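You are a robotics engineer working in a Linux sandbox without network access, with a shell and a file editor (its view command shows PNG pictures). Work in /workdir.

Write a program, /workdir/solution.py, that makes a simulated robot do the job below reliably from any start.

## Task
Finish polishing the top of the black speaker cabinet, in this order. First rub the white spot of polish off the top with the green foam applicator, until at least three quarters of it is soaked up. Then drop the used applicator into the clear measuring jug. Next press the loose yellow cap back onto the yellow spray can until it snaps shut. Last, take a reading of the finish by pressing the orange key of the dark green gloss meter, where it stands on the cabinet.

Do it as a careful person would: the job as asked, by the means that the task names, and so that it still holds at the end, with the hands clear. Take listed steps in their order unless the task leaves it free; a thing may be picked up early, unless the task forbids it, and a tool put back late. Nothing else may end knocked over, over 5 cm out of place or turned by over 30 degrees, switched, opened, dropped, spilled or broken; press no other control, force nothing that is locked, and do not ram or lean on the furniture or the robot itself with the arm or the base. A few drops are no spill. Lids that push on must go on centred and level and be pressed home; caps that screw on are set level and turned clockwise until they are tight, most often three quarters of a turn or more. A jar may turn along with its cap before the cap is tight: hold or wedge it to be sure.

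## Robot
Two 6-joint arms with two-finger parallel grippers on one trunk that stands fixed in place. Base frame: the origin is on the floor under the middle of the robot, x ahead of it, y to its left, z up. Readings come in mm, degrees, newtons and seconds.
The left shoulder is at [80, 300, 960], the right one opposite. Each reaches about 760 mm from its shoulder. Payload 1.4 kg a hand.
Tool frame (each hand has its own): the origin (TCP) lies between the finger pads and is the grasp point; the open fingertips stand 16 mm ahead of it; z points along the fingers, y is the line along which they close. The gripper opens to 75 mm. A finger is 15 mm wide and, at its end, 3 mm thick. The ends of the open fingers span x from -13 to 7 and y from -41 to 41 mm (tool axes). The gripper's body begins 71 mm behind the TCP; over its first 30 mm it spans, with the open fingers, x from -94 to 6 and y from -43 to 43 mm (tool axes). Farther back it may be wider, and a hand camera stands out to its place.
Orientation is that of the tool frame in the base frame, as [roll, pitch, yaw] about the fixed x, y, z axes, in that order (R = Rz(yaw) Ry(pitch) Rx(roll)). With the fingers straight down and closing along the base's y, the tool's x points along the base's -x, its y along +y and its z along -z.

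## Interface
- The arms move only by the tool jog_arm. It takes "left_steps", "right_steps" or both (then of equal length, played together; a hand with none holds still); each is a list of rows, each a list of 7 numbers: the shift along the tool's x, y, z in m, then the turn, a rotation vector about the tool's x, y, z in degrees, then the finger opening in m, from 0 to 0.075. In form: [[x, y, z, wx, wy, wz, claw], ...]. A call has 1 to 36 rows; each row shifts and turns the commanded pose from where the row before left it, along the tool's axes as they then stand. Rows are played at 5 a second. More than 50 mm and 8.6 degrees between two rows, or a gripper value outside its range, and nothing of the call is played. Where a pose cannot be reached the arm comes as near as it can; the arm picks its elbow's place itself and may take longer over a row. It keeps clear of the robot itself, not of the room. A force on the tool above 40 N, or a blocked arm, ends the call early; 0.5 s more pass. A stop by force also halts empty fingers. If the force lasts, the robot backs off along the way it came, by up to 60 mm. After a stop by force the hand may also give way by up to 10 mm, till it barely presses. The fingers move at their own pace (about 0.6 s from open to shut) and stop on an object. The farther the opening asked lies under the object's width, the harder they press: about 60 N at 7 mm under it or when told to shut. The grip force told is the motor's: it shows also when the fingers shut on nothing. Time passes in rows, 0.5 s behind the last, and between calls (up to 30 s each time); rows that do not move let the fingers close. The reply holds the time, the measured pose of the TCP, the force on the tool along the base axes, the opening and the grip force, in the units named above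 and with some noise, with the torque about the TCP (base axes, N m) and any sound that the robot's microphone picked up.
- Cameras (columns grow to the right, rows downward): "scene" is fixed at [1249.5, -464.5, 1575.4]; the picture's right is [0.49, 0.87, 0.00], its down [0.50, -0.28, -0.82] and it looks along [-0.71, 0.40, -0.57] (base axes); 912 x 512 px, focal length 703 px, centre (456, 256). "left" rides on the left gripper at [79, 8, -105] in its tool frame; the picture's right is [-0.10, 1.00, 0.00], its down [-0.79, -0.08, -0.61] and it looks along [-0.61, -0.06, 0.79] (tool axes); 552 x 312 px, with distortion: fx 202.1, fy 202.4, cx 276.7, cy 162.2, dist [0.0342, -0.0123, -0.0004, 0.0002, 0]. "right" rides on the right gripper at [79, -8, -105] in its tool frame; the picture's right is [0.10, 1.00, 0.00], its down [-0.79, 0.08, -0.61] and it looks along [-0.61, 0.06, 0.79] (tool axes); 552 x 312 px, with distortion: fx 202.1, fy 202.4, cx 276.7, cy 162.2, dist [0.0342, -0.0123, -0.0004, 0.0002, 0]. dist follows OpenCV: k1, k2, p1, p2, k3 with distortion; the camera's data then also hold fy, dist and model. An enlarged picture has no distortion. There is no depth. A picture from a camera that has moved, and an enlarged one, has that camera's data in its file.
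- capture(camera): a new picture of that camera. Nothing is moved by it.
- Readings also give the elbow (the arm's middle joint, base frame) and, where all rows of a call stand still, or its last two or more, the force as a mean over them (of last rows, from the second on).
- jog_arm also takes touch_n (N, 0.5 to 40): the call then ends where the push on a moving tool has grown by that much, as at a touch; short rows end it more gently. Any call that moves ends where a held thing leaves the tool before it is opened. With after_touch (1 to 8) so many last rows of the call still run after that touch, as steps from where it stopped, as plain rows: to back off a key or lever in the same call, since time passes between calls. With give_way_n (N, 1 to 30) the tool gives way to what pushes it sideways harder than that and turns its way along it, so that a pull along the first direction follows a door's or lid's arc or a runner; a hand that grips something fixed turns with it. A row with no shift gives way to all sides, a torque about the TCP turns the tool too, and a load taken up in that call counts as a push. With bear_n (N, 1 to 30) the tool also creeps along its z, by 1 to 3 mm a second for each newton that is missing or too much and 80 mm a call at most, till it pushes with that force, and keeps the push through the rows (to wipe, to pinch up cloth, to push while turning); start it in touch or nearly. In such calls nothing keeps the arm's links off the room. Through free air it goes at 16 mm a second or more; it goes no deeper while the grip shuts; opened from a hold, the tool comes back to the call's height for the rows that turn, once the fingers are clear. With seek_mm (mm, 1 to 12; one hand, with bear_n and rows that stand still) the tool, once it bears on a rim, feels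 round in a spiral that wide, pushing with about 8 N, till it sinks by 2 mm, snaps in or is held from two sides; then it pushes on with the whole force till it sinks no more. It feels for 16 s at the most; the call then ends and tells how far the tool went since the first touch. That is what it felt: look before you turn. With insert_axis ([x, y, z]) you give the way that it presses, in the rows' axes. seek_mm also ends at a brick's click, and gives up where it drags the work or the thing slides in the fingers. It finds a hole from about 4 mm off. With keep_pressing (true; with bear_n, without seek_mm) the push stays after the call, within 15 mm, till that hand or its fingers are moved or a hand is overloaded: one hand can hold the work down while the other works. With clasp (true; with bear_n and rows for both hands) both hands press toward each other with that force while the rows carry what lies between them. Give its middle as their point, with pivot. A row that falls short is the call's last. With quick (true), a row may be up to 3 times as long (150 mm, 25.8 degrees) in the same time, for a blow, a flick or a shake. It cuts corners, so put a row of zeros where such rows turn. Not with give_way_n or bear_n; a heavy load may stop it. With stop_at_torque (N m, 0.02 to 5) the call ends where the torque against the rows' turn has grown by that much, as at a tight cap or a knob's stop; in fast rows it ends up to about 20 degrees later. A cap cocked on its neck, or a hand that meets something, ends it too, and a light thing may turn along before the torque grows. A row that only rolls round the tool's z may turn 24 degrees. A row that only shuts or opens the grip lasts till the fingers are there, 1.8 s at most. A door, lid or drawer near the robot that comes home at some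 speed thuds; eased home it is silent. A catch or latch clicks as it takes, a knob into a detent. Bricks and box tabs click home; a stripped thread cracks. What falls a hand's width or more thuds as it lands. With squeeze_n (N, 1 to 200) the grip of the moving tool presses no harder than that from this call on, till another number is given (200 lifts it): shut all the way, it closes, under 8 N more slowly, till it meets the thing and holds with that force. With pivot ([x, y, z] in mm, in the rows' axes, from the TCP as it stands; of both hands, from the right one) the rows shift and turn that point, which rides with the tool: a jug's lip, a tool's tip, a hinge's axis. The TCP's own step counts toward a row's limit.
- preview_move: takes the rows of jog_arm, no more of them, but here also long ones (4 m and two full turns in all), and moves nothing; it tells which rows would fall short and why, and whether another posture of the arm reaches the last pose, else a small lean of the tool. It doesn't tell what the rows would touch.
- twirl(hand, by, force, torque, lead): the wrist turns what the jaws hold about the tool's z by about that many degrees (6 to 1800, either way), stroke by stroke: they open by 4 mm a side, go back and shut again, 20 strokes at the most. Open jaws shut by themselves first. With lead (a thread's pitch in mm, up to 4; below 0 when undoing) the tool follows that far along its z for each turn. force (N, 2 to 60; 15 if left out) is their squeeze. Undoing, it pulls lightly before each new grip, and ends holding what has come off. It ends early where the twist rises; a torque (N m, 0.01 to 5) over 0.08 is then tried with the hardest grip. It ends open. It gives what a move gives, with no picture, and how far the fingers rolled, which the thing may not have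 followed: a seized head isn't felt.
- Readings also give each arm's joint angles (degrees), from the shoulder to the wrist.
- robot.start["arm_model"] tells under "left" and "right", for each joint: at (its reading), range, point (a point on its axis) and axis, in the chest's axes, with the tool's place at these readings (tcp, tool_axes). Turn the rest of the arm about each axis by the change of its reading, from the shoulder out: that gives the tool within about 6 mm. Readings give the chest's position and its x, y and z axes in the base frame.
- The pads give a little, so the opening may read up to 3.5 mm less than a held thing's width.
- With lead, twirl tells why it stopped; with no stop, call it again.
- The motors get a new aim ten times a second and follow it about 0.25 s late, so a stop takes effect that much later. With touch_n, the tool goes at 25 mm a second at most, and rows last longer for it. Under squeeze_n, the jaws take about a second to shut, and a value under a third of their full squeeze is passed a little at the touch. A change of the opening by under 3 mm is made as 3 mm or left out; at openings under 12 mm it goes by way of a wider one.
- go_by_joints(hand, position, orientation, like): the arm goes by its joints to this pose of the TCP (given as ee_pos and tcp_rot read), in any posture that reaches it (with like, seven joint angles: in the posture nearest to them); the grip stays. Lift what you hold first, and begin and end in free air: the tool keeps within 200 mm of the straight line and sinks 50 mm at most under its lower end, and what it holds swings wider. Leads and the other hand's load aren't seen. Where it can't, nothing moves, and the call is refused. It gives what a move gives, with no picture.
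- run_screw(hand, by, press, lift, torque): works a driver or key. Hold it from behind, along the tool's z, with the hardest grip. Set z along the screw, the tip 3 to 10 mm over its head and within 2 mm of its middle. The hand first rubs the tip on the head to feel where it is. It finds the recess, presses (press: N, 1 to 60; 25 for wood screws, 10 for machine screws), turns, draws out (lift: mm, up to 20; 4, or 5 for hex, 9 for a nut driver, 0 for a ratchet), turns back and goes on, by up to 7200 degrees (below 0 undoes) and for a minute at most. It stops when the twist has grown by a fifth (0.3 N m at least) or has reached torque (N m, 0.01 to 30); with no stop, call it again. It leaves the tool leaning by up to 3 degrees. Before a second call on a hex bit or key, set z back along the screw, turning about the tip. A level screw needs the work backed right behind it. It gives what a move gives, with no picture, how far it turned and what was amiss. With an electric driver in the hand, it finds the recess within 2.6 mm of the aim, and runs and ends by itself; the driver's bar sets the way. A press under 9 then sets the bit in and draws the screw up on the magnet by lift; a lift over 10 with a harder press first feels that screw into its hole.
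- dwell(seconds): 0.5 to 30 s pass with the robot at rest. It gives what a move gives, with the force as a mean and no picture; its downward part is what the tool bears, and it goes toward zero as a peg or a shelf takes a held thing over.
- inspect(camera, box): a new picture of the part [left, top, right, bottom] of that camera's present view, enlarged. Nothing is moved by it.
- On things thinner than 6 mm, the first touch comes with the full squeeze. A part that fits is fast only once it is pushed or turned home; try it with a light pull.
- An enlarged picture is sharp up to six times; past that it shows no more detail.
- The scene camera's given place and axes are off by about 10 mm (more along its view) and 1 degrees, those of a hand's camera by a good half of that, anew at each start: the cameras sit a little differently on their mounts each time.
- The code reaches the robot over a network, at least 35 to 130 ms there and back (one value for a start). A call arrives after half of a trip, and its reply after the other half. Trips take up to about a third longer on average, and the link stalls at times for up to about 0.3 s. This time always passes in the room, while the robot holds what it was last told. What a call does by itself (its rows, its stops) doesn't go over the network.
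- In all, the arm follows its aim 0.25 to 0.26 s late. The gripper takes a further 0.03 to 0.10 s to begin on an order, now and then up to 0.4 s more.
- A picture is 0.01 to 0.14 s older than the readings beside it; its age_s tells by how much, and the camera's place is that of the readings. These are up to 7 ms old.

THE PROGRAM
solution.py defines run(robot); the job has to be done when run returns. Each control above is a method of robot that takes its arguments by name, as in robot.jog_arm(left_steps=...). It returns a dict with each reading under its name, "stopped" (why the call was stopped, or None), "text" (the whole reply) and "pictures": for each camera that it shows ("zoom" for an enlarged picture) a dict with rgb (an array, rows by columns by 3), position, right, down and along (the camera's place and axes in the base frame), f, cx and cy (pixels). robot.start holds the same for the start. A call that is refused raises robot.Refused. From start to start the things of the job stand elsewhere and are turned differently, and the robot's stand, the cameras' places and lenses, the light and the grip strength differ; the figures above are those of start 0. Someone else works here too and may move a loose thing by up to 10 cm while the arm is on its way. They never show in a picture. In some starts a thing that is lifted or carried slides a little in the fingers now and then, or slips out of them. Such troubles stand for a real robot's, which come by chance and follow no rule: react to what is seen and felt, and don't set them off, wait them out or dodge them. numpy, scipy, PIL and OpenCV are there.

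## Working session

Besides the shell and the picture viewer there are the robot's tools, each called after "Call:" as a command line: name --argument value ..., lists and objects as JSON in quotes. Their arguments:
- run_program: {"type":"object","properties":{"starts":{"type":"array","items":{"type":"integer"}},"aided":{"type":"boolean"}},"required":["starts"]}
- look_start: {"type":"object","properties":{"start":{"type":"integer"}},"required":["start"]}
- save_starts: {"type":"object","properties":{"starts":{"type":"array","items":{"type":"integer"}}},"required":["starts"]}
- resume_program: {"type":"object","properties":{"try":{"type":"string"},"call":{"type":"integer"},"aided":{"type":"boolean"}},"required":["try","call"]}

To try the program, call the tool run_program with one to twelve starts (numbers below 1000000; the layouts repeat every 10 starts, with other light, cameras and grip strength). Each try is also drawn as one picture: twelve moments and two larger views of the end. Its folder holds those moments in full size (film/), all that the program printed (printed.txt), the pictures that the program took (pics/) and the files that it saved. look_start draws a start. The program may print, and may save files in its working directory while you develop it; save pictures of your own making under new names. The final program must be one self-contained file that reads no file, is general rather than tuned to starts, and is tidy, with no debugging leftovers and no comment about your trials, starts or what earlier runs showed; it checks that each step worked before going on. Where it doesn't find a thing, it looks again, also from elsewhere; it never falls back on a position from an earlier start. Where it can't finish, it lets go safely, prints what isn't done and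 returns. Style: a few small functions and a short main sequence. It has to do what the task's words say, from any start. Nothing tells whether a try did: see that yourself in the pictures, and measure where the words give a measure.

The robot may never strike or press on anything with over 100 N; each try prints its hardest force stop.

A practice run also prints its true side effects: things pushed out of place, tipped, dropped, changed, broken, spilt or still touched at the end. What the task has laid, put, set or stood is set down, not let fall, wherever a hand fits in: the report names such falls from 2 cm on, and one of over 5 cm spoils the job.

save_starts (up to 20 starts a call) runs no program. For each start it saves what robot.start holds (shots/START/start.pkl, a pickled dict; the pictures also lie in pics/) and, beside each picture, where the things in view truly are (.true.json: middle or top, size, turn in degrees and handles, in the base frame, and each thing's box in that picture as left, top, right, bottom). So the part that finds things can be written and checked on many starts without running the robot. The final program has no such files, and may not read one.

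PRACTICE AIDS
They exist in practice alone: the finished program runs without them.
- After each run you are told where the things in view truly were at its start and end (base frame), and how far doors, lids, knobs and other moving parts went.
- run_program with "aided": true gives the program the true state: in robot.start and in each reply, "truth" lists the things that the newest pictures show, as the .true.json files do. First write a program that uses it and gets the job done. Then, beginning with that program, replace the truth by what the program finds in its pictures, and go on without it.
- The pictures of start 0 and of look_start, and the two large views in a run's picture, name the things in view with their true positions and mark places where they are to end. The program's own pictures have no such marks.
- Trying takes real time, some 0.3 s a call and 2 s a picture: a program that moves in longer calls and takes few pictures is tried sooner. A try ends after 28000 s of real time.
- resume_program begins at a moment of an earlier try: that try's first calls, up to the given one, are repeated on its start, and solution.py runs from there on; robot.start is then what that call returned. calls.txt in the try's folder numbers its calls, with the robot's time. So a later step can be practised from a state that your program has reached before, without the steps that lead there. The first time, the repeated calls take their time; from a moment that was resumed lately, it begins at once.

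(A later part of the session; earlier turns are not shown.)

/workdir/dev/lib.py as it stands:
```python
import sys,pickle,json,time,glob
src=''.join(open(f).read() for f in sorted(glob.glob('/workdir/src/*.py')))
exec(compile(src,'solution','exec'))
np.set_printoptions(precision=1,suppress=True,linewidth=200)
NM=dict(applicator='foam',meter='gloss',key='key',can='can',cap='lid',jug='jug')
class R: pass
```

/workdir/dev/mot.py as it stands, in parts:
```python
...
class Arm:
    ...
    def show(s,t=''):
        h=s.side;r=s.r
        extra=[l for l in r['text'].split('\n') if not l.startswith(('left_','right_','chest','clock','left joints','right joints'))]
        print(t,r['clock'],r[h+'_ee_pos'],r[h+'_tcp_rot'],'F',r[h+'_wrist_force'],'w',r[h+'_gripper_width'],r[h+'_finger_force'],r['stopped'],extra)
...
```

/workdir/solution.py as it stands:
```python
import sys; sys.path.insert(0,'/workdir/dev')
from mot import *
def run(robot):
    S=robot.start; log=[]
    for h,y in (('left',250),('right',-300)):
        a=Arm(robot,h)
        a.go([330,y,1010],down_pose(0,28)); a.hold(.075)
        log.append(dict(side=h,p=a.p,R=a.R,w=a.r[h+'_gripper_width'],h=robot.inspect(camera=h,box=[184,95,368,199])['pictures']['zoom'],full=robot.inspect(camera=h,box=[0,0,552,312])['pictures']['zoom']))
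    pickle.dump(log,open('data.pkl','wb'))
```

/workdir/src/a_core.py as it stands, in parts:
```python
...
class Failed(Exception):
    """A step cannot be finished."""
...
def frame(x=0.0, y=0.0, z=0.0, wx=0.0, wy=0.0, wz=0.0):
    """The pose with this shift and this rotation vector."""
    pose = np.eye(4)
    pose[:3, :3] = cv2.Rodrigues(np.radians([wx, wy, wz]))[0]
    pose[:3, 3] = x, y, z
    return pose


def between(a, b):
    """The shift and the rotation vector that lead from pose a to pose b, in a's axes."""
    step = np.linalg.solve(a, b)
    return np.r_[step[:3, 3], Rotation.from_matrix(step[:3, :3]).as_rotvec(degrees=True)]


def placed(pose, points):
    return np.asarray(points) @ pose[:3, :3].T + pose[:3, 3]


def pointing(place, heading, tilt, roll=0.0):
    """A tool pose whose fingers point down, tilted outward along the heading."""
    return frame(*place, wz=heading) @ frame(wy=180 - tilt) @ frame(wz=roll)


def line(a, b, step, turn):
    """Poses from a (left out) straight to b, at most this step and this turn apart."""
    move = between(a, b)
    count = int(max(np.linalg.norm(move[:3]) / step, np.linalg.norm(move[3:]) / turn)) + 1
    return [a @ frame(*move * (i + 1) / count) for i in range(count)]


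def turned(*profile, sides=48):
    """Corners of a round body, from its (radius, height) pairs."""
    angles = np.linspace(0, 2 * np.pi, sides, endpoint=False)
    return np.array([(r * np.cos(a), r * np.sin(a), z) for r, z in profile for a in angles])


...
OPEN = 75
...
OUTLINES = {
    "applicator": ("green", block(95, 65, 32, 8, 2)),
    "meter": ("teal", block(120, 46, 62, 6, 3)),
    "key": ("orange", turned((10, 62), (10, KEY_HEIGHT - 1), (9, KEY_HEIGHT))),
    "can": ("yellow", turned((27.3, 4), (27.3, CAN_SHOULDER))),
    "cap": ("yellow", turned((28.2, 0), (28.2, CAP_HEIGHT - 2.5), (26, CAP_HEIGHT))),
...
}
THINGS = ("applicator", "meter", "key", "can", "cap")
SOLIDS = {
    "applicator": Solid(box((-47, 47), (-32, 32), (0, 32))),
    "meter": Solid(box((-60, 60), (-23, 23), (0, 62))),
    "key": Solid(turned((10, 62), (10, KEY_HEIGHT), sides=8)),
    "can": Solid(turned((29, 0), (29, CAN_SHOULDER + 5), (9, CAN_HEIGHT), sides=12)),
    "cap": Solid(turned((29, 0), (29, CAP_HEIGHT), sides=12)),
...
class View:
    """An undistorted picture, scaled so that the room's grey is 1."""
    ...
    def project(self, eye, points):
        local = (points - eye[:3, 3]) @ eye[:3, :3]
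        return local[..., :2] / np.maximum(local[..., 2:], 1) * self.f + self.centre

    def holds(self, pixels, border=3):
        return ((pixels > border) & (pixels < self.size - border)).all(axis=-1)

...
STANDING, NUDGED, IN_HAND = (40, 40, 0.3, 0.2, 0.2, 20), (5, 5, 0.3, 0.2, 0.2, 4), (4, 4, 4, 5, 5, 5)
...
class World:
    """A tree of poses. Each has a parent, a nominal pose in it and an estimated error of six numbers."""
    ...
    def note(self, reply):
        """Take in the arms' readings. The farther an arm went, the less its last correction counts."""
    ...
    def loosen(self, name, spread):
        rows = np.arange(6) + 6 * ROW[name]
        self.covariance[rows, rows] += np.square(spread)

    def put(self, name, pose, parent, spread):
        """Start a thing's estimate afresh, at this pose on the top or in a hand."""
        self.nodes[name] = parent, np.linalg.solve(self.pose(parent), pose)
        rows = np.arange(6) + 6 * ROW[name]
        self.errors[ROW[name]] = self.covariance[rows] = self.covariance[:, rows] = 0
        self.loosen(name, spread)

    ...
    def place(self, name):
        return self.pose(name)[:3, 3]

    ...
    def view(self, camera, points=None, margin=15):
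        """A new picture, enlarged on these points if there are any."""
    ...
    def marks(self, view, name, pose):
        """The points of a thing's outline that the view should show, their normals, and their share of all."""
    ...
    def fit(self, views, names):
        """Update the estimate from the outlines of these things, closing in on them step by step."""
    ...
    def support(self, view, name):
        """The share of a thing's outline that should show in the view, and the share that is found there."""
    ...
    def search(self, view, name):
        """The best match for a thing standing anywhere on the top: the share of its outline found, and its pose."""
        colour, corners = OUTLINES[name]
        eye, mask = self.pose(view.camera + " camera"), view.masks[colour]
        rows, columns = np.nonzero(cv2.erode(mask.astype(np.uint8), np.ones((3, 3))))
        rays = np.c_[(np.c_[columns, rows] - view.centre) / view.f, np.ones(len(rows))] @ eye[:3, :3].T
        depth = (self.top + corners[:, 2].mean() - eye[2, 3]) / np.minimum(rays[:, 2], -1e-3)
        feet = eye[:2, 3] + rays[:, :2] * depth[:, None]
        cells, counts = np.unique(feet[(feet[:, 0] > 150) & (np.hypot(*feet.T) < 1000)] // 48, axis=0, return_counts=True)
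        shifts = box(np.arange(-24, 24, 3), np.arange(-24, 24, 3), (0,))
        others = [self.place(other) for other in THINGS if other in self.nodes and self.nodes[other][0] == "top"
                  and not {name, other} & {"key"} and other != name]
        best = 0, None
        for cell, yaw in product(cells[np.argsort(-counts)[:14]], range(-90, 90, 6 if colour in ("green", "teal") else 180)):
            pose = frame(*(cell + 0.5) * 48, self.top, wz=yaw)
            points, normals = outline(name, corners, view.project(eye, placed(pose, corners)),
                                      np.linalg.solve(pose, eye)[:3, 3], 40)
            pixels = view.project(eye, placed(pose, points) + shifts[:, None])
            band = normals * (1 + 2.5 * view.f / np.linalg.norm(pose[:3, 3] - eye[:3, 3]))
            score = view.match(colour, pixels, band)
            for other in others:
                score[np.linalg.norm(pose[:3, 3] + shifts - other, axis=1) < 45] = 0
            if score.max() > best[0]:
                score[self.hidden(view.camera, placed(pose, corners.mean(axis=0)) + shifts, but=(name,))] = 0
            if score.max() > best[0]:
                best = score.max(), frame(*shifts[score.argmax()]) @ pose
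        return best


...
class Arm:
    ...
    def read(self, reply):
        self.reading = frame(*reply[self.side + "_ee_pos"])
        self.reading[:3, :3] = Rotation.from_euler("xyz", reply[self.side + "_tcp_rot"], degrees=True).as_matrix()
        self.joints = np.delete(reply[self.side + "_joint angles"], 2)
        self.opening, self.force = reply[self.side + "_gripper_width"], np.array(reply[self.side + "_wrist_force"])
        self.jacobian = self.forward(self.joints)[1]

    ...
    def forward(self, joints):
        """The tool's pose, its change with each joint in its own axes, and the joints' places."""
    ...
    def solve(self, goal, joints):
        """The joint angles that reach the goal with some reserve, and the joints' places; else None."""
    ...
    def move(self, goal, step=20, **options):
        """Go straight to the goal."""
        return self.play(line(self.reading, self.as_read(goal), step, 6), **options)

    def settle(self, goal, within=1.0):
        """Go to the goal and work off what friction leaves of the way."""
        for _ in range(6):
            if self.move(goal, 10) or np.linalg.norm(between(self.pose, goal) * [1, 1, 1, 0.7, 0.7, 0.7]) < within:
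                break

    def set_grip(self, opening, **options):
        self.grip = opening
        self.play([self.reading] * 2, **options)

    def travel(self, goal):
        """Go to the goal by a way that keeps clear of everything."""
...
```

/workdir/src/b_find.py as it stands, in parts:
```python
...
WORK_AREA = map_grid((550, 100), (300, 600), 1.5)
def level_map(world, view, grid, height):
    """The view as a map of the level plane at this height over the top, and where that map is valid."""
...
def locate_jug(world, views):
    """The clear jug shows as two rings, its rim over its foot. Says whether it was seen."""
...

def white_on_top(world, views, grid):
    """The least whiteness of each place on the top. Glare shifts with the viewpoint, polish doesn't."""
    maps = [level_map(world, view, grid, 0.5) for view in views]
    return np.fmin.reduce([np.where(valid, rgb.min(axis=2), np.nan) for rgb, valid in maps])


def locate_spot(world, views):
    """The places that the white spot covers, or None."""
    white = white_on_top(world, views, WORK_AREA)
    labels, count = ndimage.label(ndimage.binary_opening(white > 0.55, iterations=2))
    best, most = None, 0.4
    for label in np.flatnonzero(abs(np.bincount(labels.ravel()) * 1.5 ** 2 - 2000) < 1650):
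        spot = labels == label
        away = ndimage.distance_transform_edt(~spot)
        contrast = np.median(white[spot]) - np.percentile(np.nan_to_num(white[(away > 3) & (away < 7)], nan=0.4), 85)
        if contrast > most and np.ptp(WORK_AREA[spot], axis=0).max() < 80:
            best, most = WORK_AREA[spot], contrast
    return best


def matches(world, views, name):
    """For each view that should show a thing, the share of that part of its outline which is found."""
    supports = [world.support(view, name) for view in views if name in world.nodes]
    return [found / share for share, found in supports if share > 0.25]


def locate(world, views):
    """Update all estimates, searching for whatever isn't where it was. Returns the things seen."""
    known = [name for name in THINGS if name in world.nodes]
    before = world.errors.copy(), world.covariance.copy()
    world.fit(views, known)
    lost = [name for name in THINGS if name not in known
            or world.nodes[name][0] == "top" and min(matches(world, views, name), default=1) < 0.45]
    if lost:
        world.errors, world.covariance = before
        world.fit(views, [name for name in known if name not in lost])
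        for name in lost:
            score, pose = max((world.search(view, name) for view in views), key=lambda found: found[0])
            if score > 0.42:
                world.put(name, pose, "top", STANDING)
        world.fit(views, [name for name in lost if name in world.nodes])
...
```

```bash
cd /workdir; python3 - <<'E'
s=open('/workdir/src/b_find.py').read()
a=s.index('def white_on_top'); 
s=s[:a]+'''def white_on_top(world, views, grid):
    """The least whiteness of each place that two views show. Glare shifts with the viewpoint, polish doesn't."""
    maps = np.array([np.where(valid, rgb.min(axis=2), np.inf) for rgb, valid in
                     (level_map(world, view, grid, 0.5) for view in views)])
    return np.where(np.isfinite(maps).sum(axis=0) > 1, maps.min(axis=0), np.nan)


def locate_spot(world, views):
    """The places that the white spot covers, or None. It lies among the things, with dark top all round."""
    white = white_on_top(world, views, WORK_AREA)
    among = cv2.convexHull(world.corners(*SOLIDS)[:, :2].astype(np.float32))
    labels, _ = ndimage.label(ndimage.binary_opening(white > 0.55, iterations=2))
    best, most = None, 0.3
    for label in np.flatnonzero(abs(np.bincount(labels.ravel()) * 1.5 ** 2 - 2000) < 1650):
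        spot = labels == label
        away = ndimage.distance_transform_edt(~spot)
        contrast = np.median(white[spot]) - np.percentile(np.nan_to_num(white[(away > 3) & (away < 7)], nan=0.4), 85)
        outside = -cv2.pointPolygonTest(among, WORK_AREA[spot].mean(axis=0).tolist(), True)
        if contrast > most and outside < 60 and np.ptp(WORK_AREA[spot], axis=0).max() < 80:
            best, most = WORK_AREA[spot], contrast
    return best


def agreement(world, views, name):
    """How much of a thing's outline is found, of what the views should show; nan if they show too little."""
    share, found = np.sum([world.support(view, name) for view in views], axis=0)
    return found / share if share > 0.25 else np.nan


def locate(world, views):
    """Update all estimates, searching for whatever isn't where it was. Returns the things seen."""
    known = [name for name in THINGS if name in world.nodes]
    before = world.errors.copy(), world.covariance.copy()
    world.fit(views, known)
    lost = [name for name in THINGS if name not in known
            or world.nodes[name][0] == "top" and agreement(world, views, name) < 0.55]
    if lost:
        world.errors, world.covariance = before
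        world.fit(views, [name for name in known if name not in lost])
        for name in lost:
            score, pose = max((world.search(view, name) for view in views), key=lambda found: found[0])
            if score > 0.42:
                world.put(name, pose, "top", STANDING)
        world.fit(views, [name for name in lost if name in world.nodes])
    return {name for name in THINGS if name in world.nodes and agreement(world, views, name) > 0.5}


def look(world, *cameras, close=()):
    """Update the estimates from new pictures, with enlarged ones of the things named in close."""
    for name in close:
        if name in world.nodes:
            world.loosen(name, (2, 2, 0, 0, 0, 1.5) if world.nodes[name][0] == "top" else (1.5, 1.5, 1.5, 2, 2, 2))
    views = [world.view("scene", world.corners(*SOLIDS), 90)] + [world.view(camera) for camera in cameras]
    views += [world.view(camera, world.corners(*close)) for camera in ("scene", *cameras) if close]
    return locate(world, views), views
'''
open('/workdir/src/b_find.py','w').write(s)
s=open('/workdir/src/a_core.py').read()
s=s.replace('''            for other in others:
                score[np.linalg.norm(pose[:3, 3] + shifts - other, axis=1) < 45] = 0
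''','''            for other in others:
                score[(np.linalg.norm(pose[:3, 3] + shifts - other, axis=1) < 45) != (name == "key")] = 0
''')
s=s.replace('''        others = [self.place(other) for other in THINGS if other in self.nodes and self.nodes[other][0] == "top"
                  and not {name, other} & {"key"} and other != name]
''','''        others = [self.place(other) for other in (["meter"] if name == "key" else set(THINGS) - {name, "key"})
                  if other in self.nodes and self.nodes[other][0] == "top"]
''')
open('/workdir/src/a_core.py','w').write(s)
E
cat > src/c_job.py <<'E'


# ---------------------------------------------------------------- looking round and picking up

def bearing(arm, place):
    """The heading from the arm's shoulder to a place."""
    x, y = place[:2] - arm.pivots[0, :2]
    return np.degrees(np.arctan2(y, x))


def backed(pose, up, back):
    return frame(z=up) @ pose @ frame(z=-back)


def choose(arm, ways, what, wanted=12, **options):
    """The first of these ways that has the wanted room, else the one with the most."""
    best, most = None, 0
    for way in ways:
        room = arm.room(way, enough=most, **options)
        if room > most:
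            best, most = way, room
        if most >= wanted:
            break
    if best is None:
        raise Failed(f"the {arm.side} arm has no room to {what}")
    return best


def stand_back(world, arm, place, turn=0):
    """Bring a hand to where it is clear of everything and its camera overlooks this place."""
    heading = bearing(arm, place) + turn
    foot = frame(*place[:2], world.top, wz=heading)
    poses = [[pointing(placed(foot, (-back, 0, up)), heading, tilt)]
             for up, back, tilt in product((250, 290), (170, 120, 70, 220), (25, 35))]
    arm.travel(choose(arm, poses, "stand back", wanted=28)[0])


def survey(world):
    """Find the things and the spot, and tune the estimates of the cameras and arms on them."""
    views = [world.view("scene")]
    locate(world, views)
    views = [world.view("scene", world.corners(*THINGS), 200)] + [world.view(side) for side in world.arms]
    locate(world, views)
    locate_jug(world, views)
    for turn in (0, 20, -20):
        for arm, names in zip(world.arms.values(), (("applicator", "jug"), ("can", "cap"))):
            corners = world.corners(*names) if set(names) & set(world.nodes) else arm.pivots[:1] + [480, 0, 0]
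            stand_back(world, arm, corners.mean(axis=0), turn)
            tips = placed(arm.pose, np.vstack([OUTLINES[tip][1] for tip in FINGERTIPS]))
            world.fit([world.view(arm.side, tips)], FINGERTIPS)
        seen, views = look(world, *world.arms)
        jug, spot = locate_jug(world, views), locate_spot(world, views)
        if jug and spot is not None and len(seen) == len(THINGS):
            return spot
    raise Failed("not everything could be found")


def find(world, arm, name):
    """See a thing afresh; if it doesn't show from here, look from elsewhere."""
    for turn in (None, 0, 25, -25):
        if turn is not None:
            stand_back(world, arm, world.corners(name if name in world.nodes else "meter").mean(axis=0), turn)
        if name in look(world, arm.side, close=[name] if name in world.nodes else ())[0]:
            return
    raise Failed(f"the {name} is not to be seen")


def pick(world, arm, name, grasps, squeeze):
    """Take a thing, following it if it is moved, and lift it a little."""
    for _ in range(6):
        arm.set_grip(OPEN)
        ready, near, grasp = choose(arm, [[backed(g, 35, 55), backed(g, 12, 25), g] for g in grasps(world, arm)],
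                                    f"take the {name}", touching=(name, "top"))
        grip = np.linalg.solve(world.pose(name), grasp)
        arm.travel(ready)
        for back in (25, 0):
            find(world, arm, name)
            if np.linalg.norm(between(grasp, world.pose(name) @ grip)) > 20 or arm.pose[2, 3] > ready[2, 3] + 30:
                break
            grasp = world.pose(name) @ grip
            arm.settle(backed(grasp, back / 2, back))
        else:
            arm.set_grip(0, squeeze_n=squeeze)
            world.put(name, world.pose(name), arm.side, IN_HAND)
            arm.move(backed(grasp, 35, 0), 10)
            if holding(world, arm, name):
                return
    raise Failed(f"the {name} could not be taken")


def holding(world, arm, name):
    """Whether the thing is still between the fingers; if not, it has to be found again."""
    if name in world.nodes and world.nodes[name][0] == arm.side and arm.opening > 25:
        return True
    world.nodes.pop(name, None)
    return False


# ---------------------------------------------------------------- the steps

def applicator_grasps(world, arm):
    pose = world.pose("applicator")
    lengthwise = np.degrees(np.arctan2(pose[1, 0], pose[0, 0]))
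    heading = lengthwise - 180 * round((lengthwise - bearing(arm, pose[:3, 3])) / 180)
    return [pointing(pose[:3, 3] + [0, 0, 22], heading, tilt) for tilt in (42, 50, 34, 25)]


def run(robot):
    world = World(robot)
    left, right = world.arms.values()
    spot = survey(world)
    print("spot", spot.mean(axis=0) - world.place("meter")[:2], len(spot))
    pick(world, left, "applicator", applicator_grasps, 12)
    look(world, "left", close=["applicator"])
E
python3 - <<'E'
s=open('/workdir/src/a_core.py').read()
s=s.replace('''THINGS = ("applicator", "meter", "key", "can", "cap")
''','''THINGS, FINGERTIPS = ("applicator", "meter", "key", "can", "cap"), ("fingertip a", "fingertip b")
''')
open('/workdir/src/a_core.py','w').write(s)
E
cat > dev/hook.py <<'E'


# ================= development hook (not part of the final program)
import pickle as _pk, time as _time, traceback as _tb
np.set_printoptions(precision=1, suppress=True, linewidth=220)
_NM = dict(applicator='foam', meter='gloss', key='key', can='can', cap='lid', jug='jug')
_S = dict(n=0, truth={}, fit=0, world=None, t0=_time.time())
def _log(*a):
    with open('log.txt', 'a') as f: print(*a, file=f)
def _truth(r):
    for t in r.get('truth') or []:
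        for k, v in _NM.items():
            if v in t['name']: _S['truth'][k] = t
class _Robot:
    def __init__(s, r): s._r = r; s.start = r.start; s.Refused = r.Refused; _truth(r.start)
    def __getattr__(s, name):
        def call(**k):
            r = getattr(s._r, name)(**k); _S['n'] += 1; _truth(r)
            if name not in ('inspect', 'capture'):
                side = 'left' if 'left_steps' in k else 'right'
                rows = k.get(side + '_steps') or []
                o = {a: b for a, b in k.items() if 'steps' not in a}
                snd = [l for l in r['text'].split('\n') if any(w in l.lower() for w in ('sound', 'heard', 'click', 'thud', 'microphone'))]
                import inspect as _i
                who = '<'.join(f.function for f in _i.stack()[2:6] if f.function not in ('play', '<module>', '_run'))
                _log(f"{_S['n']:3d} t={r['clock']:.0f} {name[:3]} {side[0]} n={len(rows)} {who} {o or ''} pos={np.array(r[side+'_ee_pos'])} F={np.array(r[side+'_wrist_force'])} w={r[side+'_gripper_width']} g={r[side+'_finger_force']}", ('STOP ' + str(r['stopped'])) if r['stopped'] else '', snd or '')
                with open('texts.txt', 'a') as f: print(_S['n'], r['text'], file=f)
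            return r
        return call
def _overlay(world, views):
    ims = []
    for v in views:
        im = np.clip(v.rgb * world.grey[v.camera], 0, 255).astype(np.uint8); k = 640 / im.shape[1]
        im = cv2.resize(im, (640, 360), interpolation=cv2.INTER_AREA); eye = world.pose(v.camera + ' camera')
        for n in THINGS:
            if n in world.nodes:
                p, _, _ = world.marks(v, n, world.pose(n))
                for u in v.project(eye, placed(world.pose(n), p)): cv2.circle(im, tuple(int(c) for c in (u * k - .5) * 8), 6, (255, 0, 255), -1, cv2.LINE_AA, 3)
        if 'jug' in world.nodes:
            for u in v.project(eye, placed(world.pose('jug'), turned((59, 145)))): cv2.circle(im, tuple(int(c) for c in u.clip(-999, 9999) * k * 8), 6, (0, 0, 255), -1, cv2.LINE_AA, 3)
        ims.append(im)
    if len(ims) % 2: ims.append(ims[0] * 0)
    return np.vstack([np.hstack(ims[i:i + 2]) for i in range(0, len(ims), 2)])[..., ::-1]
_locate0 = locate
def locate(world, views):
    nodes = dict(world.nodes); seen = _locate0(world, views); out = []
    for n in THINGS + ('jug',):
        if n in world.nodes:
            s = n[:3] + ('*' if nodes.get(n) is not world.nodes[n] else '')
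            if n != 'jug': s += ' %.2f' % agreement(world, views, n)
            if n in _S['truth']:
                c = placed(world.pose(n), [0, 0, dict(applicator=16, meter=31, key=66, can=97.3, cap=26, jug=73)[n]]) + [0, 15 * (n == 'jug'), 0]
                s += ' %s' % np.round(c - _S['truth'][n]['centre'], 0).astype(int).tolist()
            out.append(s.replace(', ', ','))
    _log(f"{_S['n']:3d} LOOK", ' | '.join(out), 'top %.1f' % world.top)
    cv2.imwrite(f"look_{_S['n']:03d}.jpg", _overlay(world, views))
    _save(world)
    return seen
def _save(world):
    _pk.dump(dict(errors=world.errors, covariance=world.covariance, nodes=world.nodes, grey=world.grey, truth=_S['truth'], grips={s: a.grip for s, a in world.arms.items()}, extra=_S.get('extra')), open(f"state_{_S['n']:03d}.pkl", 'wb'))
_run0 = run
def run(robot):
    try: _run0(_Robot(robot))
    except Exception: _log(_tb.format_exc()); print(_tb.format_exc()[-300:])
    _log('real time', round(_time.time() - _S['t0']))
E
cat > build.sh <<'E'
#!/bin/sh
cd /workdir
if [ "$1" = final ]; then cat src/*.py > solution.py; else cat src/*.py dev/hook.py $1 > solution.py; fi
python3 -c "import ast;ast.parse(open('/workdir/solution.py').read())"
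E
chmod +x build.sh; ./build.sh
```

```text
(no output)
```

Call:
run_program --starts '[0]' --aided true

```text
start 0: the program ran to its end; ended at 15 s after 12 calls; force stops 0; side effects: none; picture: runs/006_start0/film.png
truly, at the start (base frame, mm): green foam applicator middle [546.0, 131.0, 767.0]; measuring jug middle [540.0, 265.0, 823.0], turned 90.0 degrees; furniture polish can middle [498.0, -219.0, 847.0], turned -78.0 degrees; orange meter key middle [573.0, -130.0, 816.0], slid to -0.0 (shut 0.0, open 3.0); masking disc middle [543.0, 378.0, 747.0], turned 127.0 degrees; masking disc middle [542.0, 171.0, 747.0], turned 90.0 degrees; lid middle [600.0, -240.0, 776.0], turned 90.0 degrees; gloss meter middle [540.0, -130.0, 781.0], turned 90.0 degrees; masked speaker cabinet middle [542.0, 255.0, 584.0], turned 90.0 degrees; masking disc middle [543.0, 584.0, 747.0], turned 164.0 degrees
truly, at the end (base frame, mm): green foam applicator middle [546.0, 131.0, 767.0]; measuring jug middle [540.0, 265.0, 823.0], turned 90.0 degrees; furniture polish can middle [498.0, -219.0, 847.0], turned -78.0 degrees; orange meter key middle [573.0, -130.0, 816.0], slid to -0.0 (shut 0.0, open 3.0); gloss meter middle [540.0, -130.0, 781.0], turned 90.0 degrees; masking disc middle [542.0, 171.0, 747.0], turned 90.0 degrees; lid middle [600.0, -240.0, 776.0], turned 90.0 degrees; masking disc middle [543.0, 378.0, 747.0], turned 127.0 degrees; masking disc middle [543.0, 584.0, 747.0], turned 164.0 degrees; masked speaker cabinet middle [542.0, 255.0, 584.0], turned 90.0 degrees
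truly, parts that move: orange meter key slides from 0 (shut) to 3 (open) mm: -0 at the start, -0 to -0 on the way, -0 at the end
spot [  1.8 109.2] 562
         f"take the {name}", touching=(name, "top"))
                                ^^^^^^^^^^^^^^^^^^^^^^^^^^^^^^^^^^^^^^^^^^^
  File "solution.py", line 674, in choose
    raise Failed(f"the {arm.side} arm has no room to {what}")
<run_path>.Failed: the left arm has no room to take the applicator
```

```bash
cd /workdir/runs/006_start0; cat log.txt | cut -c1-260 | head -20; ls; tail -5 texts.txt | cut -c1-600
```

```text
  1 LOOK app* 1.00 [-6,27,-4] | met* 0.93 [-11,25,-3] | key* 1.00 [-13,25,-3] | can* 0.70 [-12,25,-2] | cap* 1.00 [-13,23,-3] top 747.4
  4 LOOK app 1.00 [3,2,-1] | met 0.88 [0,2,0] | key 1.00 [-1,2,0] | can 0.71 [0,2,0] | cap 0.99 [-1,1,0] top 749.8
  5 t=6 jog l n=7 move<travel<stand_back<survey  pos=[380.6 251.  997.9] F=[4.8 0.  3.2] w=75.0 g=0.0  
  7 t=9 jog r n=7 move<travel<stand_back<survey  pos=[ 372.7 -257.4  993.2] F=[6.7 0.8 4. ] w=75.0 g=0.0  
 11 LOOK app 1.00 [-2,0,1] | met 0.83 [-3,0,2] | key 0.99 [-3,0,2] | can 0.76 [-3,0,2] | cap 0.99 [-4,0,1] | jug [5,2,2] top 751.7
 12 t=15 jog l n=2 set_grip<pick<run<run  pos=[380.1 250.4 997.8] F=[2.1 0.3 1.4] w=75.0 g=0.0  
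Traceback (most recent call last):
  File "solution.py", line 826, in run
    try: _run0(_Robot(robot))
         ~~~~~^^^^^^^^^^^^^^^
  File "solution.py", line 762, in run
    pick(world, left, "applicator", applicator_grasps, 12)
    ~~~~^^^^^^^^^^^^^^^^^^^^^^^^^^^^^^^^^^^^^^^^^^^^^^^^^^
  File "solution.py", line 721, in pick
    ready, near, grasp = choose(arm, [[backed(g, 35, 55), backed(g, 12, 25), g] for g in grasps(world, arm)],
                         ~~~~~~^^^^^^^^^^^^^^^^^^^^^^^^^^^^^^^^^^^^^^^^^^^^^^^^^^^^^^^^^^^^^^^^^^^^^^^^^^^^^^
  File "solution.py", line 674, in choose
    raise Failed(f"the {arm.side} arm has no room to {what}")
calls.txt
film
film.png
log.txt
look_001.jpg
look_004.jpg
look_011.jpg
pics
printed.txt
solution.py
state_001.pkl
state_004.pkl
state_011.pkl
texts.txt
right_joint angles: [8.2, -2.5, 0.0, 104.7, 54.7, 90.4, -0.8]
right_elbow: [69.1, -298.9, 1224.1]
left joints allow a turn about the tool's z of: [130.0, -120.0]
chest position: [0.1, -0.1, 960.0]
chest axes: [[1.0, 0.0, 0.0], [0.0, 1.0, 0.0], [0.0, 0.0, 1.0]]
```

```bash
cd /workdir; cat >> dev/lib.py <<'E'
def load(run,n=None):
    d=glob.glob(f'/workdir/runs/{run:03d}_start*')[0] if isinstance(run,int) else '/workdir/runs/'+run
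    st=int(d.split('start')[-1]); f=sorted(glob.glob(d+'/state_*.pkl'))[-1] if n is None else f'{d}/state_{n:03d}.pkl'
    s=pickle.load(open(f,'rb')); r=R(); r.start=pickle.load(open(f'/workdir/shots/{st%10}/start.pkl','rb')); w=World(r)
    w.errors,w.covariance,w.nodes,w.grey=s['errors'],s['covariance'],s['nodes'],s['grey']
    for side,a in w.arms.items():
        a.reading=w.nodes[side][1]; a.joints=a.solve(a.reading,a.joints)[0]; a.jacobian=a.forward(a.joints)[1]
    return w,s
E
cat > dev/t_grip.py <<'E'
from lib import *
ims=[]
for i in (2,4,5,6,8,13):
    r=R(); r.start=pickle.load(open(f'shots/{i}/start.pkl','rb')); w=World(r); p=r.start['pictures']['scene']; v=View('scene',p,w.grey['scene'])
    eye=w.pose('scene camera'); 
    for side in ('left','right'):
        c=v.project(eye,placed(w.pose(side),[-30,0,-55])); h=int(125*v.f/np.linalg.norm(w.place(side)-eye[:3,3]))
        if not v.holds(c,40): continue
        im=cv2.getRectSubPix(p['rgb'],(2*h,2*h),tuple(c)); im=cv2.resize(im,(400,400),interpolation=cv2.INTER_CUBIC)
        ims.append((255*(im/255.)**.6).astype(np.uint8))
ims=ims[:9]
cv2.imwrite('dev/a.png',np.vstack([np.hstack(ims[k:k+3]) for k in range(0,len(ims)-2,3)])[...,::-1])
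E
python3 dev/t_grip.py
```

```text
(no output)
```

View /workdir/dev/a.png

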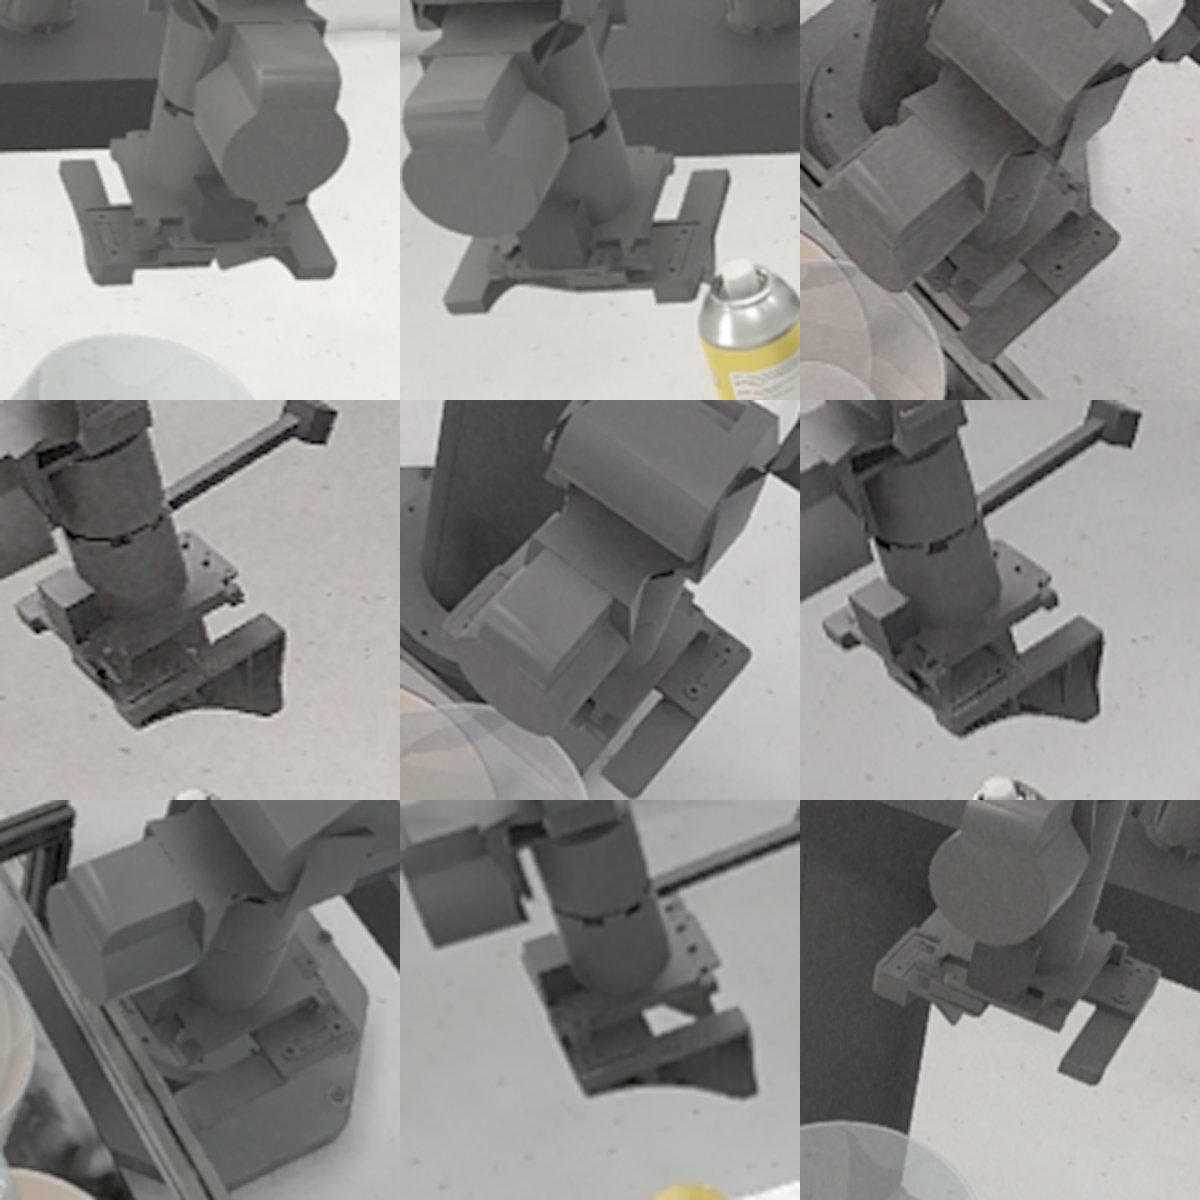

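```bash
cd /workdir; python3 - <<'E'
s=open('/workdir/src/c_job.py').read()
s=s.replace('''    return [pointing(pose[:3, 3] + [0, 0, 22], heading, tilt) for tilt in (42, 50, 34, 25)]
''','''    return [frame(*pose[:3, 3], wz=heading) @ frame(shift, 0, 21 + abs(lean) / 2, wx=lean) @ pointing((0, 0, 0), 0, tilt)
            for lean, shift, tilt in product((0, 4, -4, 8, -8, 13, -13), (0, -12, 12), (45, 35, 25))]
''')
s=s.replace('''f"take the {name}", touching=(name, "top"))''','''f"take the {name}", wanted=7, touching=(name, "top"))''')
open('/workdir/src/c_job.py','w').write(s)
E
cat > dev/t_plan.py <<'E'
from lib import *
w,s=load(6); a=w.arms['left']; t0=time.time()
G=applicator_grasps(w,a)
print([round(a.room([backed(g, 35, 55), backed(g, 12, 25), g],touching=('applicator','top'))) for g in G],time.time()-t0)
E
python3 dev/t_plan.py; ./build.sh
```

```text
[-5, -6, -6, -7, -5, -5, -6, -5, -6, 1, 1, 0, 1, 1, 1, 0, 1, 1, -11, -13, -12, -13, -12, -11, -13, -11, -11, 8, 7, 6, 8, 8, 6, 7, 7, 6, -18, -18, -18, -18, -18, -17, -19, -17, -17, 13, 13, 13, 16, 14, 12, 13, 12, 11, -24, -25, -24, -23, -25, -24, -26, -23, -23] 0.5886166095733643
```

Call:
run_program --starts '[0]' --aided true

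```text
start 0: the program ran to its end; ended at 38 s after 37 calls; force stops 0; side effects: sponge g is still touched; picture: runs/007_start0/film.png
truly, at the start (base frame, mm): green foam applicator middle [546.0, 131.0, 767.0]; measuring jug middle [540.0, 265.0, 823.0], turned 90.0 degrees; furniture polish can middle [498.0, -219.0, 847.0], turned -78.0 degrees; orange meter key middle [573.0, -130.0, 816.0], slid to -0.0 (shut 0.0, open 3.0); masking disc middle [543.0, 378.0, 747.0], turned 127.0 degrees; masking disc middle [542.0, 171.0, 747.0], turned 90.0 degrees; lid middle [600.0, -240.0, 776.0], turned 90.0 degrees; gloss meter middle [540.0, -130.0, 781.0], turned 90.0 degrees; masked speaker cabinet middle [542.0, 255.0, 584.0], turned 90.0 degrees; masking disc middle [543.0, 584.0, 747.0], turned 164.0 degrees
truly, at the end (base frame, mm): green foam applicator middle [539.0, 140.0, 781.0]; measuring jug middle [540.0, 265.0, 823.0], turned 90.0 degrees; furniture polish can middle [498.0, -219.0, 847.0], turned -78.0 degrees; orange meter key middle [573.0, -130.0, 816.0], slid to -0.0 (shut 0.0, open 3.0); masking disc middle [543.0, 171.0, 747.0], turned 90.0 degrees; masked speaker cabinet middle [542.0, 255.0, 583.0], turned 90.0 degrees; masking disc middle [543.0, 378.0, 747.0], turned 127.0 degrees; gloss meter middle [540.0, -130.0, 781.0], turned 90.0 degrees; lid middle [600.0, -240.0, 776.0], turned 90.0 degrees
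truly, parts that move: orange meter key slides from 0 (shut) to 3 (open) mm: -0 at the start, -0 to -0 on the way, -0 at the end
spot [  1.7 109. ] 558
```

```bash
cd /workdir/runs/007_start0; tail -n +7 log.txt | cut -c1-200; ls *.jpg; cp $(ls *.jpg | tail -1) /workdir/dev/a.jpg;  cp $(ls *.jpg | tail -2 | head -1) /workdir/dev/b.jpg
```

```text
 13 t=17 jog l n=8 move<travel<pick<run  pos=[459.8 139.5 934.6] F=[-4.6  5.4 -2.3] w=75.0 g=0.1  
 14 t=19 jog l n=5 move<travel<pick<run  pos=[508.6 113.8 855.8] F=[-4.9  1.9  1.3] w=75.0 g=0.2  
 18 LOOK app 1.00 [-1,0,0] | met 0.90 [-3,0,1] | key 0.86 [-3,0,1] | can 0.69 [-3,0,1] | cap 1.00 [-4,0,0] | jug [-2,-1,1] top 750.8
 19 t=23 jog l n=6 move<settle<pick<run  pos=[528.6 125.6 809.2] F=[-5.2  2.1  1.9] w=75.0 g=0.0  
 20 t=24 jog l n=1 move<settle<pick<run  pos=[531.9 123.6 810.1] F=[-1.2 -0.8  2. ] w=75.0 g=0.1  
 21 t=24 jog l n=1 move<settle<pick<run  pos=[530.3 123.9 807.7] F=[-3.6  1.3  0.7] w=75.0 g=0.1  
 22 t=25 jog l n=1 move<settle<pick<run  pos=[529.9 124.6 806.9] F=[-3.1  1.3  1.8] w=75.0 g=0.1  
 23 t=26 jog l n=1 move<settle<pick<run  pos=[525.8 126.6 805. ] F=[-0.7  0.1 -0.2] w=75.0 g=0.1  
 24 t=27 jog l n=1 move<settle<pick<run  pos=[527.5 126.6 805.7] F=[-1.5  0.6  1.6] w=75.0 g=0.0  
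 28 LOOK app 1.00 [-1,-1,0] | met 0.92 [-3,0,1] | key 0.97 [-3,0,1] | can 0.69 [-3,0,1] | cap 1.00 [-4,-1,0] | jug [-2,-1,1] top 750.9
 29 t=30 jog l n=4 move<settle<pick<run  pos=[544.8 131.5 779.7] F=[-4.8  0.9  2.5] w=75.0 g=0.1  
 30 t=31 jog l n=1 move<settle<pick<run  pos=[546.6 131.1 777.5] F=[-4.3  2.1  1.7] w=75.0 g=0.0  
 31 t=32 jog l n=1 move<settle<pick<run  pos=[546.6 129.8 778.2] F=[-2.9  0.9  1.1] w=75.0 g=0.1  
 32 t=36 jog l n=2 set_grip<pick<run<run {'squeeze_n': 12} pos=[550.6 129.  781.1] F=[-2.7  1.1  1.5] w=34.5 g=7.5  
 33 t=38 jog l n=4 move<pick<run<run  pos=[541.2 133.6 796.9] F=[ 1.2 -0.8 -2.1] w=31.9 g=8.1  
 37 LOOK app 0.79 [0,0,-1] | met 0.96 [-3,0,1] | key 1.00 [-3,0,1] | can 0.72 [-3,0,1] | cap 1.00 [-4,-1,1] | jug [-2,-1,1] top 751.0
real time 71
look_001.jpg
look_004.jpg
look_011.jpg
look_018.jpg
look_028.jpg
look_037.jpg
```

View /workdir/dev/b.jpg

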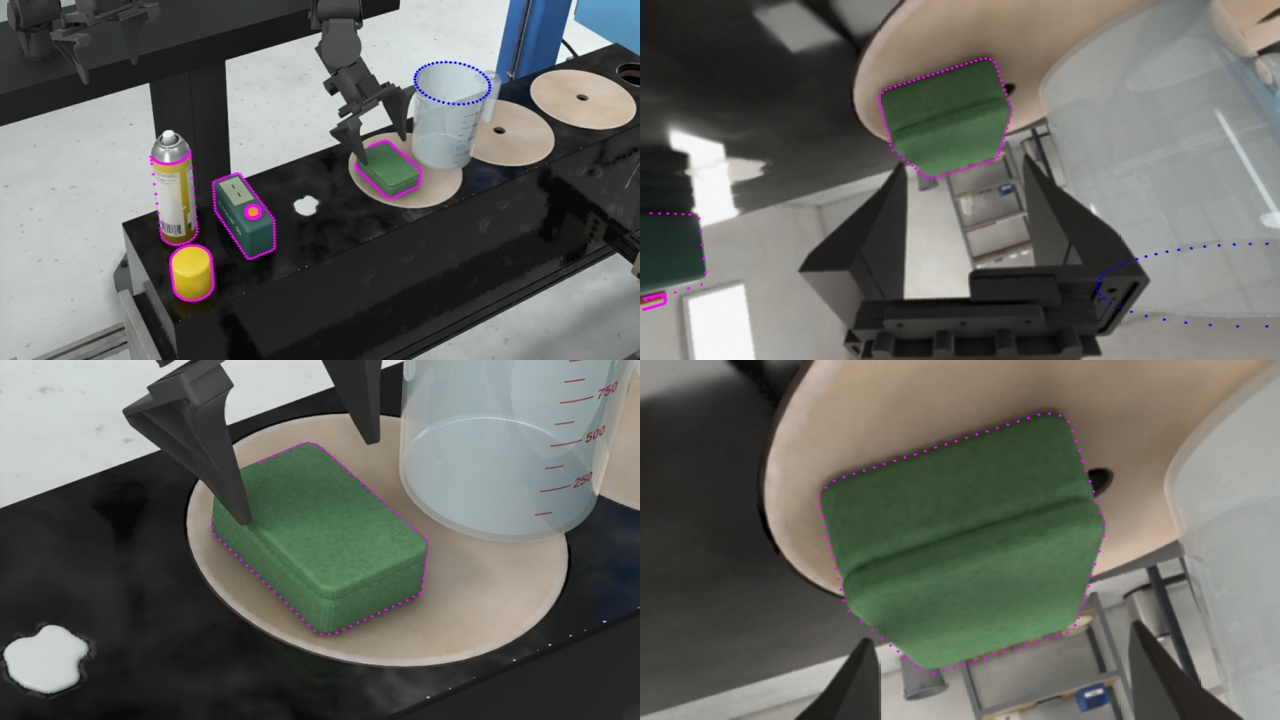

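View /workdir/dev/a.jpg

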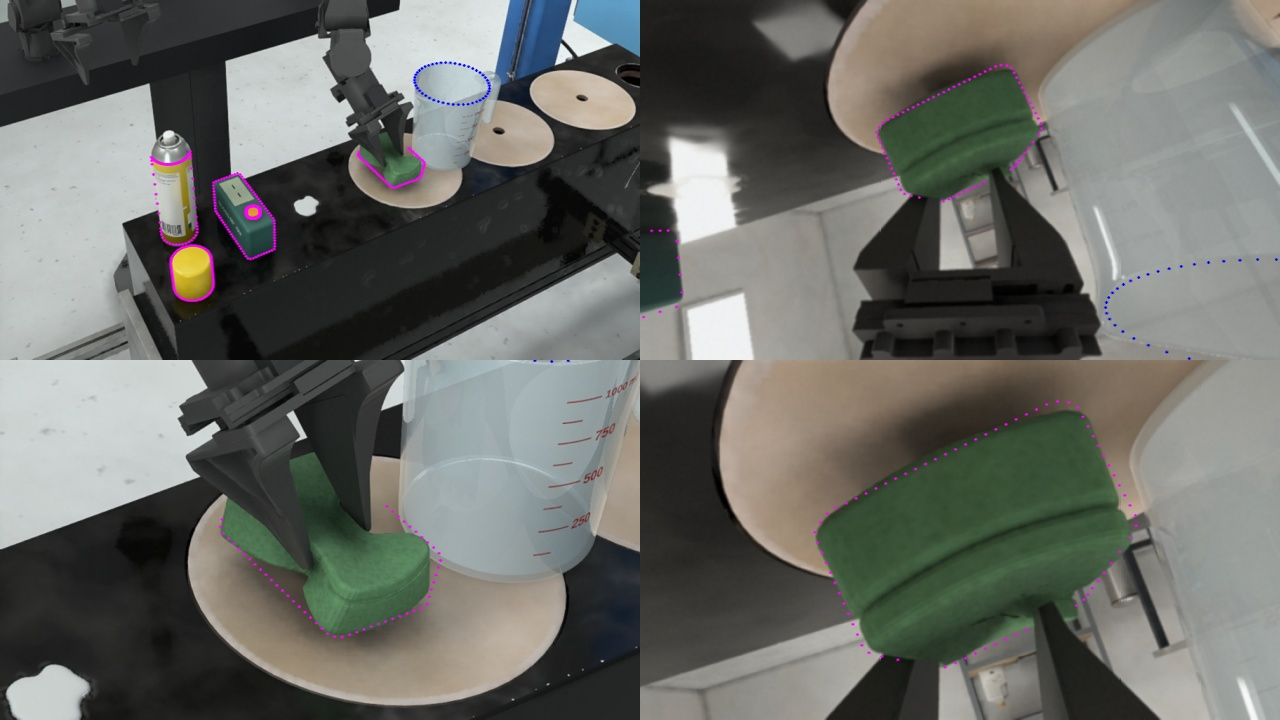

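```bash
cd /workdir; cat > dev/p_fric.py <<'E'


def _run0(robot):
    world = World(robot); rng = np.random.default_rng(0); out = []
    for arm, y in zip(world.arms.values(), (330, -400)):
        cmd = arm.reading.copy()
        def go(goal, step=20):
            nonlocal cmd
            poses = line(cmd, goal, step, 6)
            rows = [[*(s[:3] / 1000).tolist(), *s[3:].tolist(), .075] for s in map(between, [cmd] + poses, poses)]
            r = robot.jog_arm(**{arm.side + "_steps": rows}); world.note(r); cmd = goal
            out.append((arm.side, cmd.copy(), arm.reading.copy(), arm.joints.copy(), arm.force.copy()))
        go(frame(z=130) @ cmd)
        base = pointing((500, y, 1040), 0, 38); go(base)
        q0 = arm.solve(base, arm.joints)[0]; q = q0.copy()
        for k in range(45):
            q = np.clip(q + rng.normal(size=6) * (1.6 if k < 20 else 0.5) * np.array([1, 1, 1, 1.5, 1.5, 1.5]), q0 - 5, q0 + 5)
            go(arm.forward(q)[0], 10)
    _pk.dump(out, open('fric.pkl', 'wb'))
E
./build.sh dev/p_fric.py
```

```text
(no output)
```

Call:
run_program --starts '[0,1]' --aided true

```text
start 0: the program ran to its end; ended at 96 s after 94 calls; force stops 0; side effects: none; picture: runs/008_start0/film.png
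truly, at the start (base frame, mm): green foam applicator middle [546.0, 131.0, 767.0]; measuring jug middle [540.0, 265.0, 823.0], turned 90.0 degrees; furniture polish can middle [498.0, -219.0, 847.0], turned -78.0 degrees; orange meter key middle [573.0, -130.0, 816.0], slid to -0.0 (shut 0.0, open 3.0); masking disc middle [543.0, 378.0, 747.0], turned 127.0 degrees; masking disc middle [542.0, 171.0, 747.0], turned 90.0 degrees; lid middle [600.0, -240.0, 776.0], turned 90.0 degrees; gloss meter middle [540.0, -130.0, 781.0], turned 90.0 degrees; masked speaker cabinet middle [542.0, 255.0, 584.0], turned 90.0 degrees; masking disc middle [543.0, 584.0, 747.0], turned 164.0 degrees
truly, at the end (base frame, mm): green foam applicator middle [546.0, 131.0, 767.0]; measuring jug middle [540.0, 265.0, 823.0], turned 90.0 degrees; furniture polish can middle [498.0, -219.0, 847.0], turned -78.0 degrees; orange meter key middle [573.0, -130.0, 816.0], slid to -0.0 (shut 0.0, open 3.0); masking disc middle [543.0, 378.0, 747.0], turned 127.0 degrees; masking disc middle [542.0, 171.0, 747.0], turned 90.0 degrees; lid middle [600.0, -240.0, 776.0], turned 90.0 degrees; gloss meter middle [540.0, -130.0, 781.0], turned 90.0 degrees; masking disc middle [543.0, 584.0, 747.0], turned 164.0 degrees; masked speaker cabinet middle [542.0, 255.0, 584.0], turned 90.0 degrees
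truly, parts that move: orange meter key slides from 0 (shut) to 3 (open) mm: -0 at the start, -0 to -0 on the way, -0 at the end

start 1: the program ran to its end; ended at 89 s after 94 calls; force stops 0; side effects: none; picture: runs/008_start1/film.png
truly, at the start (base frame, mm): green foam applicator middle [540.0, 220.0, 767.0]; measuring jug middle [540.0, 365.0, 823.0], turned 90.0 degrees; furniture polish can middle [466.0, -117.0, 847.0], turned -106.0 degrees; orange meter key middle [573.0, -30.0, 816.0], slid to -0.0 (shut 0.0, open 3.0); masking disc middle [542.0, 271.0, 747.0], turned 90.0 degrees; masking disc middle [543.0, 478.0, 747.0], turned 127.0 degrees; lid middle [600.0, -140.0, 776.0], turned 90.0 degrees; gloss meter middle [540.0, -30.0, 781.0], turned 90.0 degrees; masked speaker cabinet middle [542.0, 355.0, 584.0], turned 90.0 degrees; masking disc middle [543.0, 684.0, 747.0], turned 164.0 degrees
truly, at the end (base frame, mm): green foam applicator middle [540.0, 220.0, 767.0]; measuring jug middle [540.0, 365.0, 823.0], turned 90.0 degrees; furniture polish can middle [466.0, -117.0, 847.0], turned -106.0 degrees; orange meter key middle [573.0, -30.0, 816.0], slid to -0.0 (shut 0.0, open 3.0); masking disc middle [542.0, 271.0, 747.0], turned 90.0 degrees; masking disc middle [543.0, 478.0, 747.0], turned 127.0 degrees; lid middle [600.0, -140.0, 776.0], turned 90.0 degrees; gloss meter middle [540.0, -30.0, 781.0], turned 90.0 degrees; masked speaker cabinet middle [542.0, 355.0, 584.0], turned 90.0 degrees; masking disc middle [543.0, 684.0, 747.0], turned 164.0 degrees
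truly, parts that move: orange meter key slides from 0 (shut) to 3 (open) mm: -0 at the start, -0 to -0 on the way, -0 at the end
```

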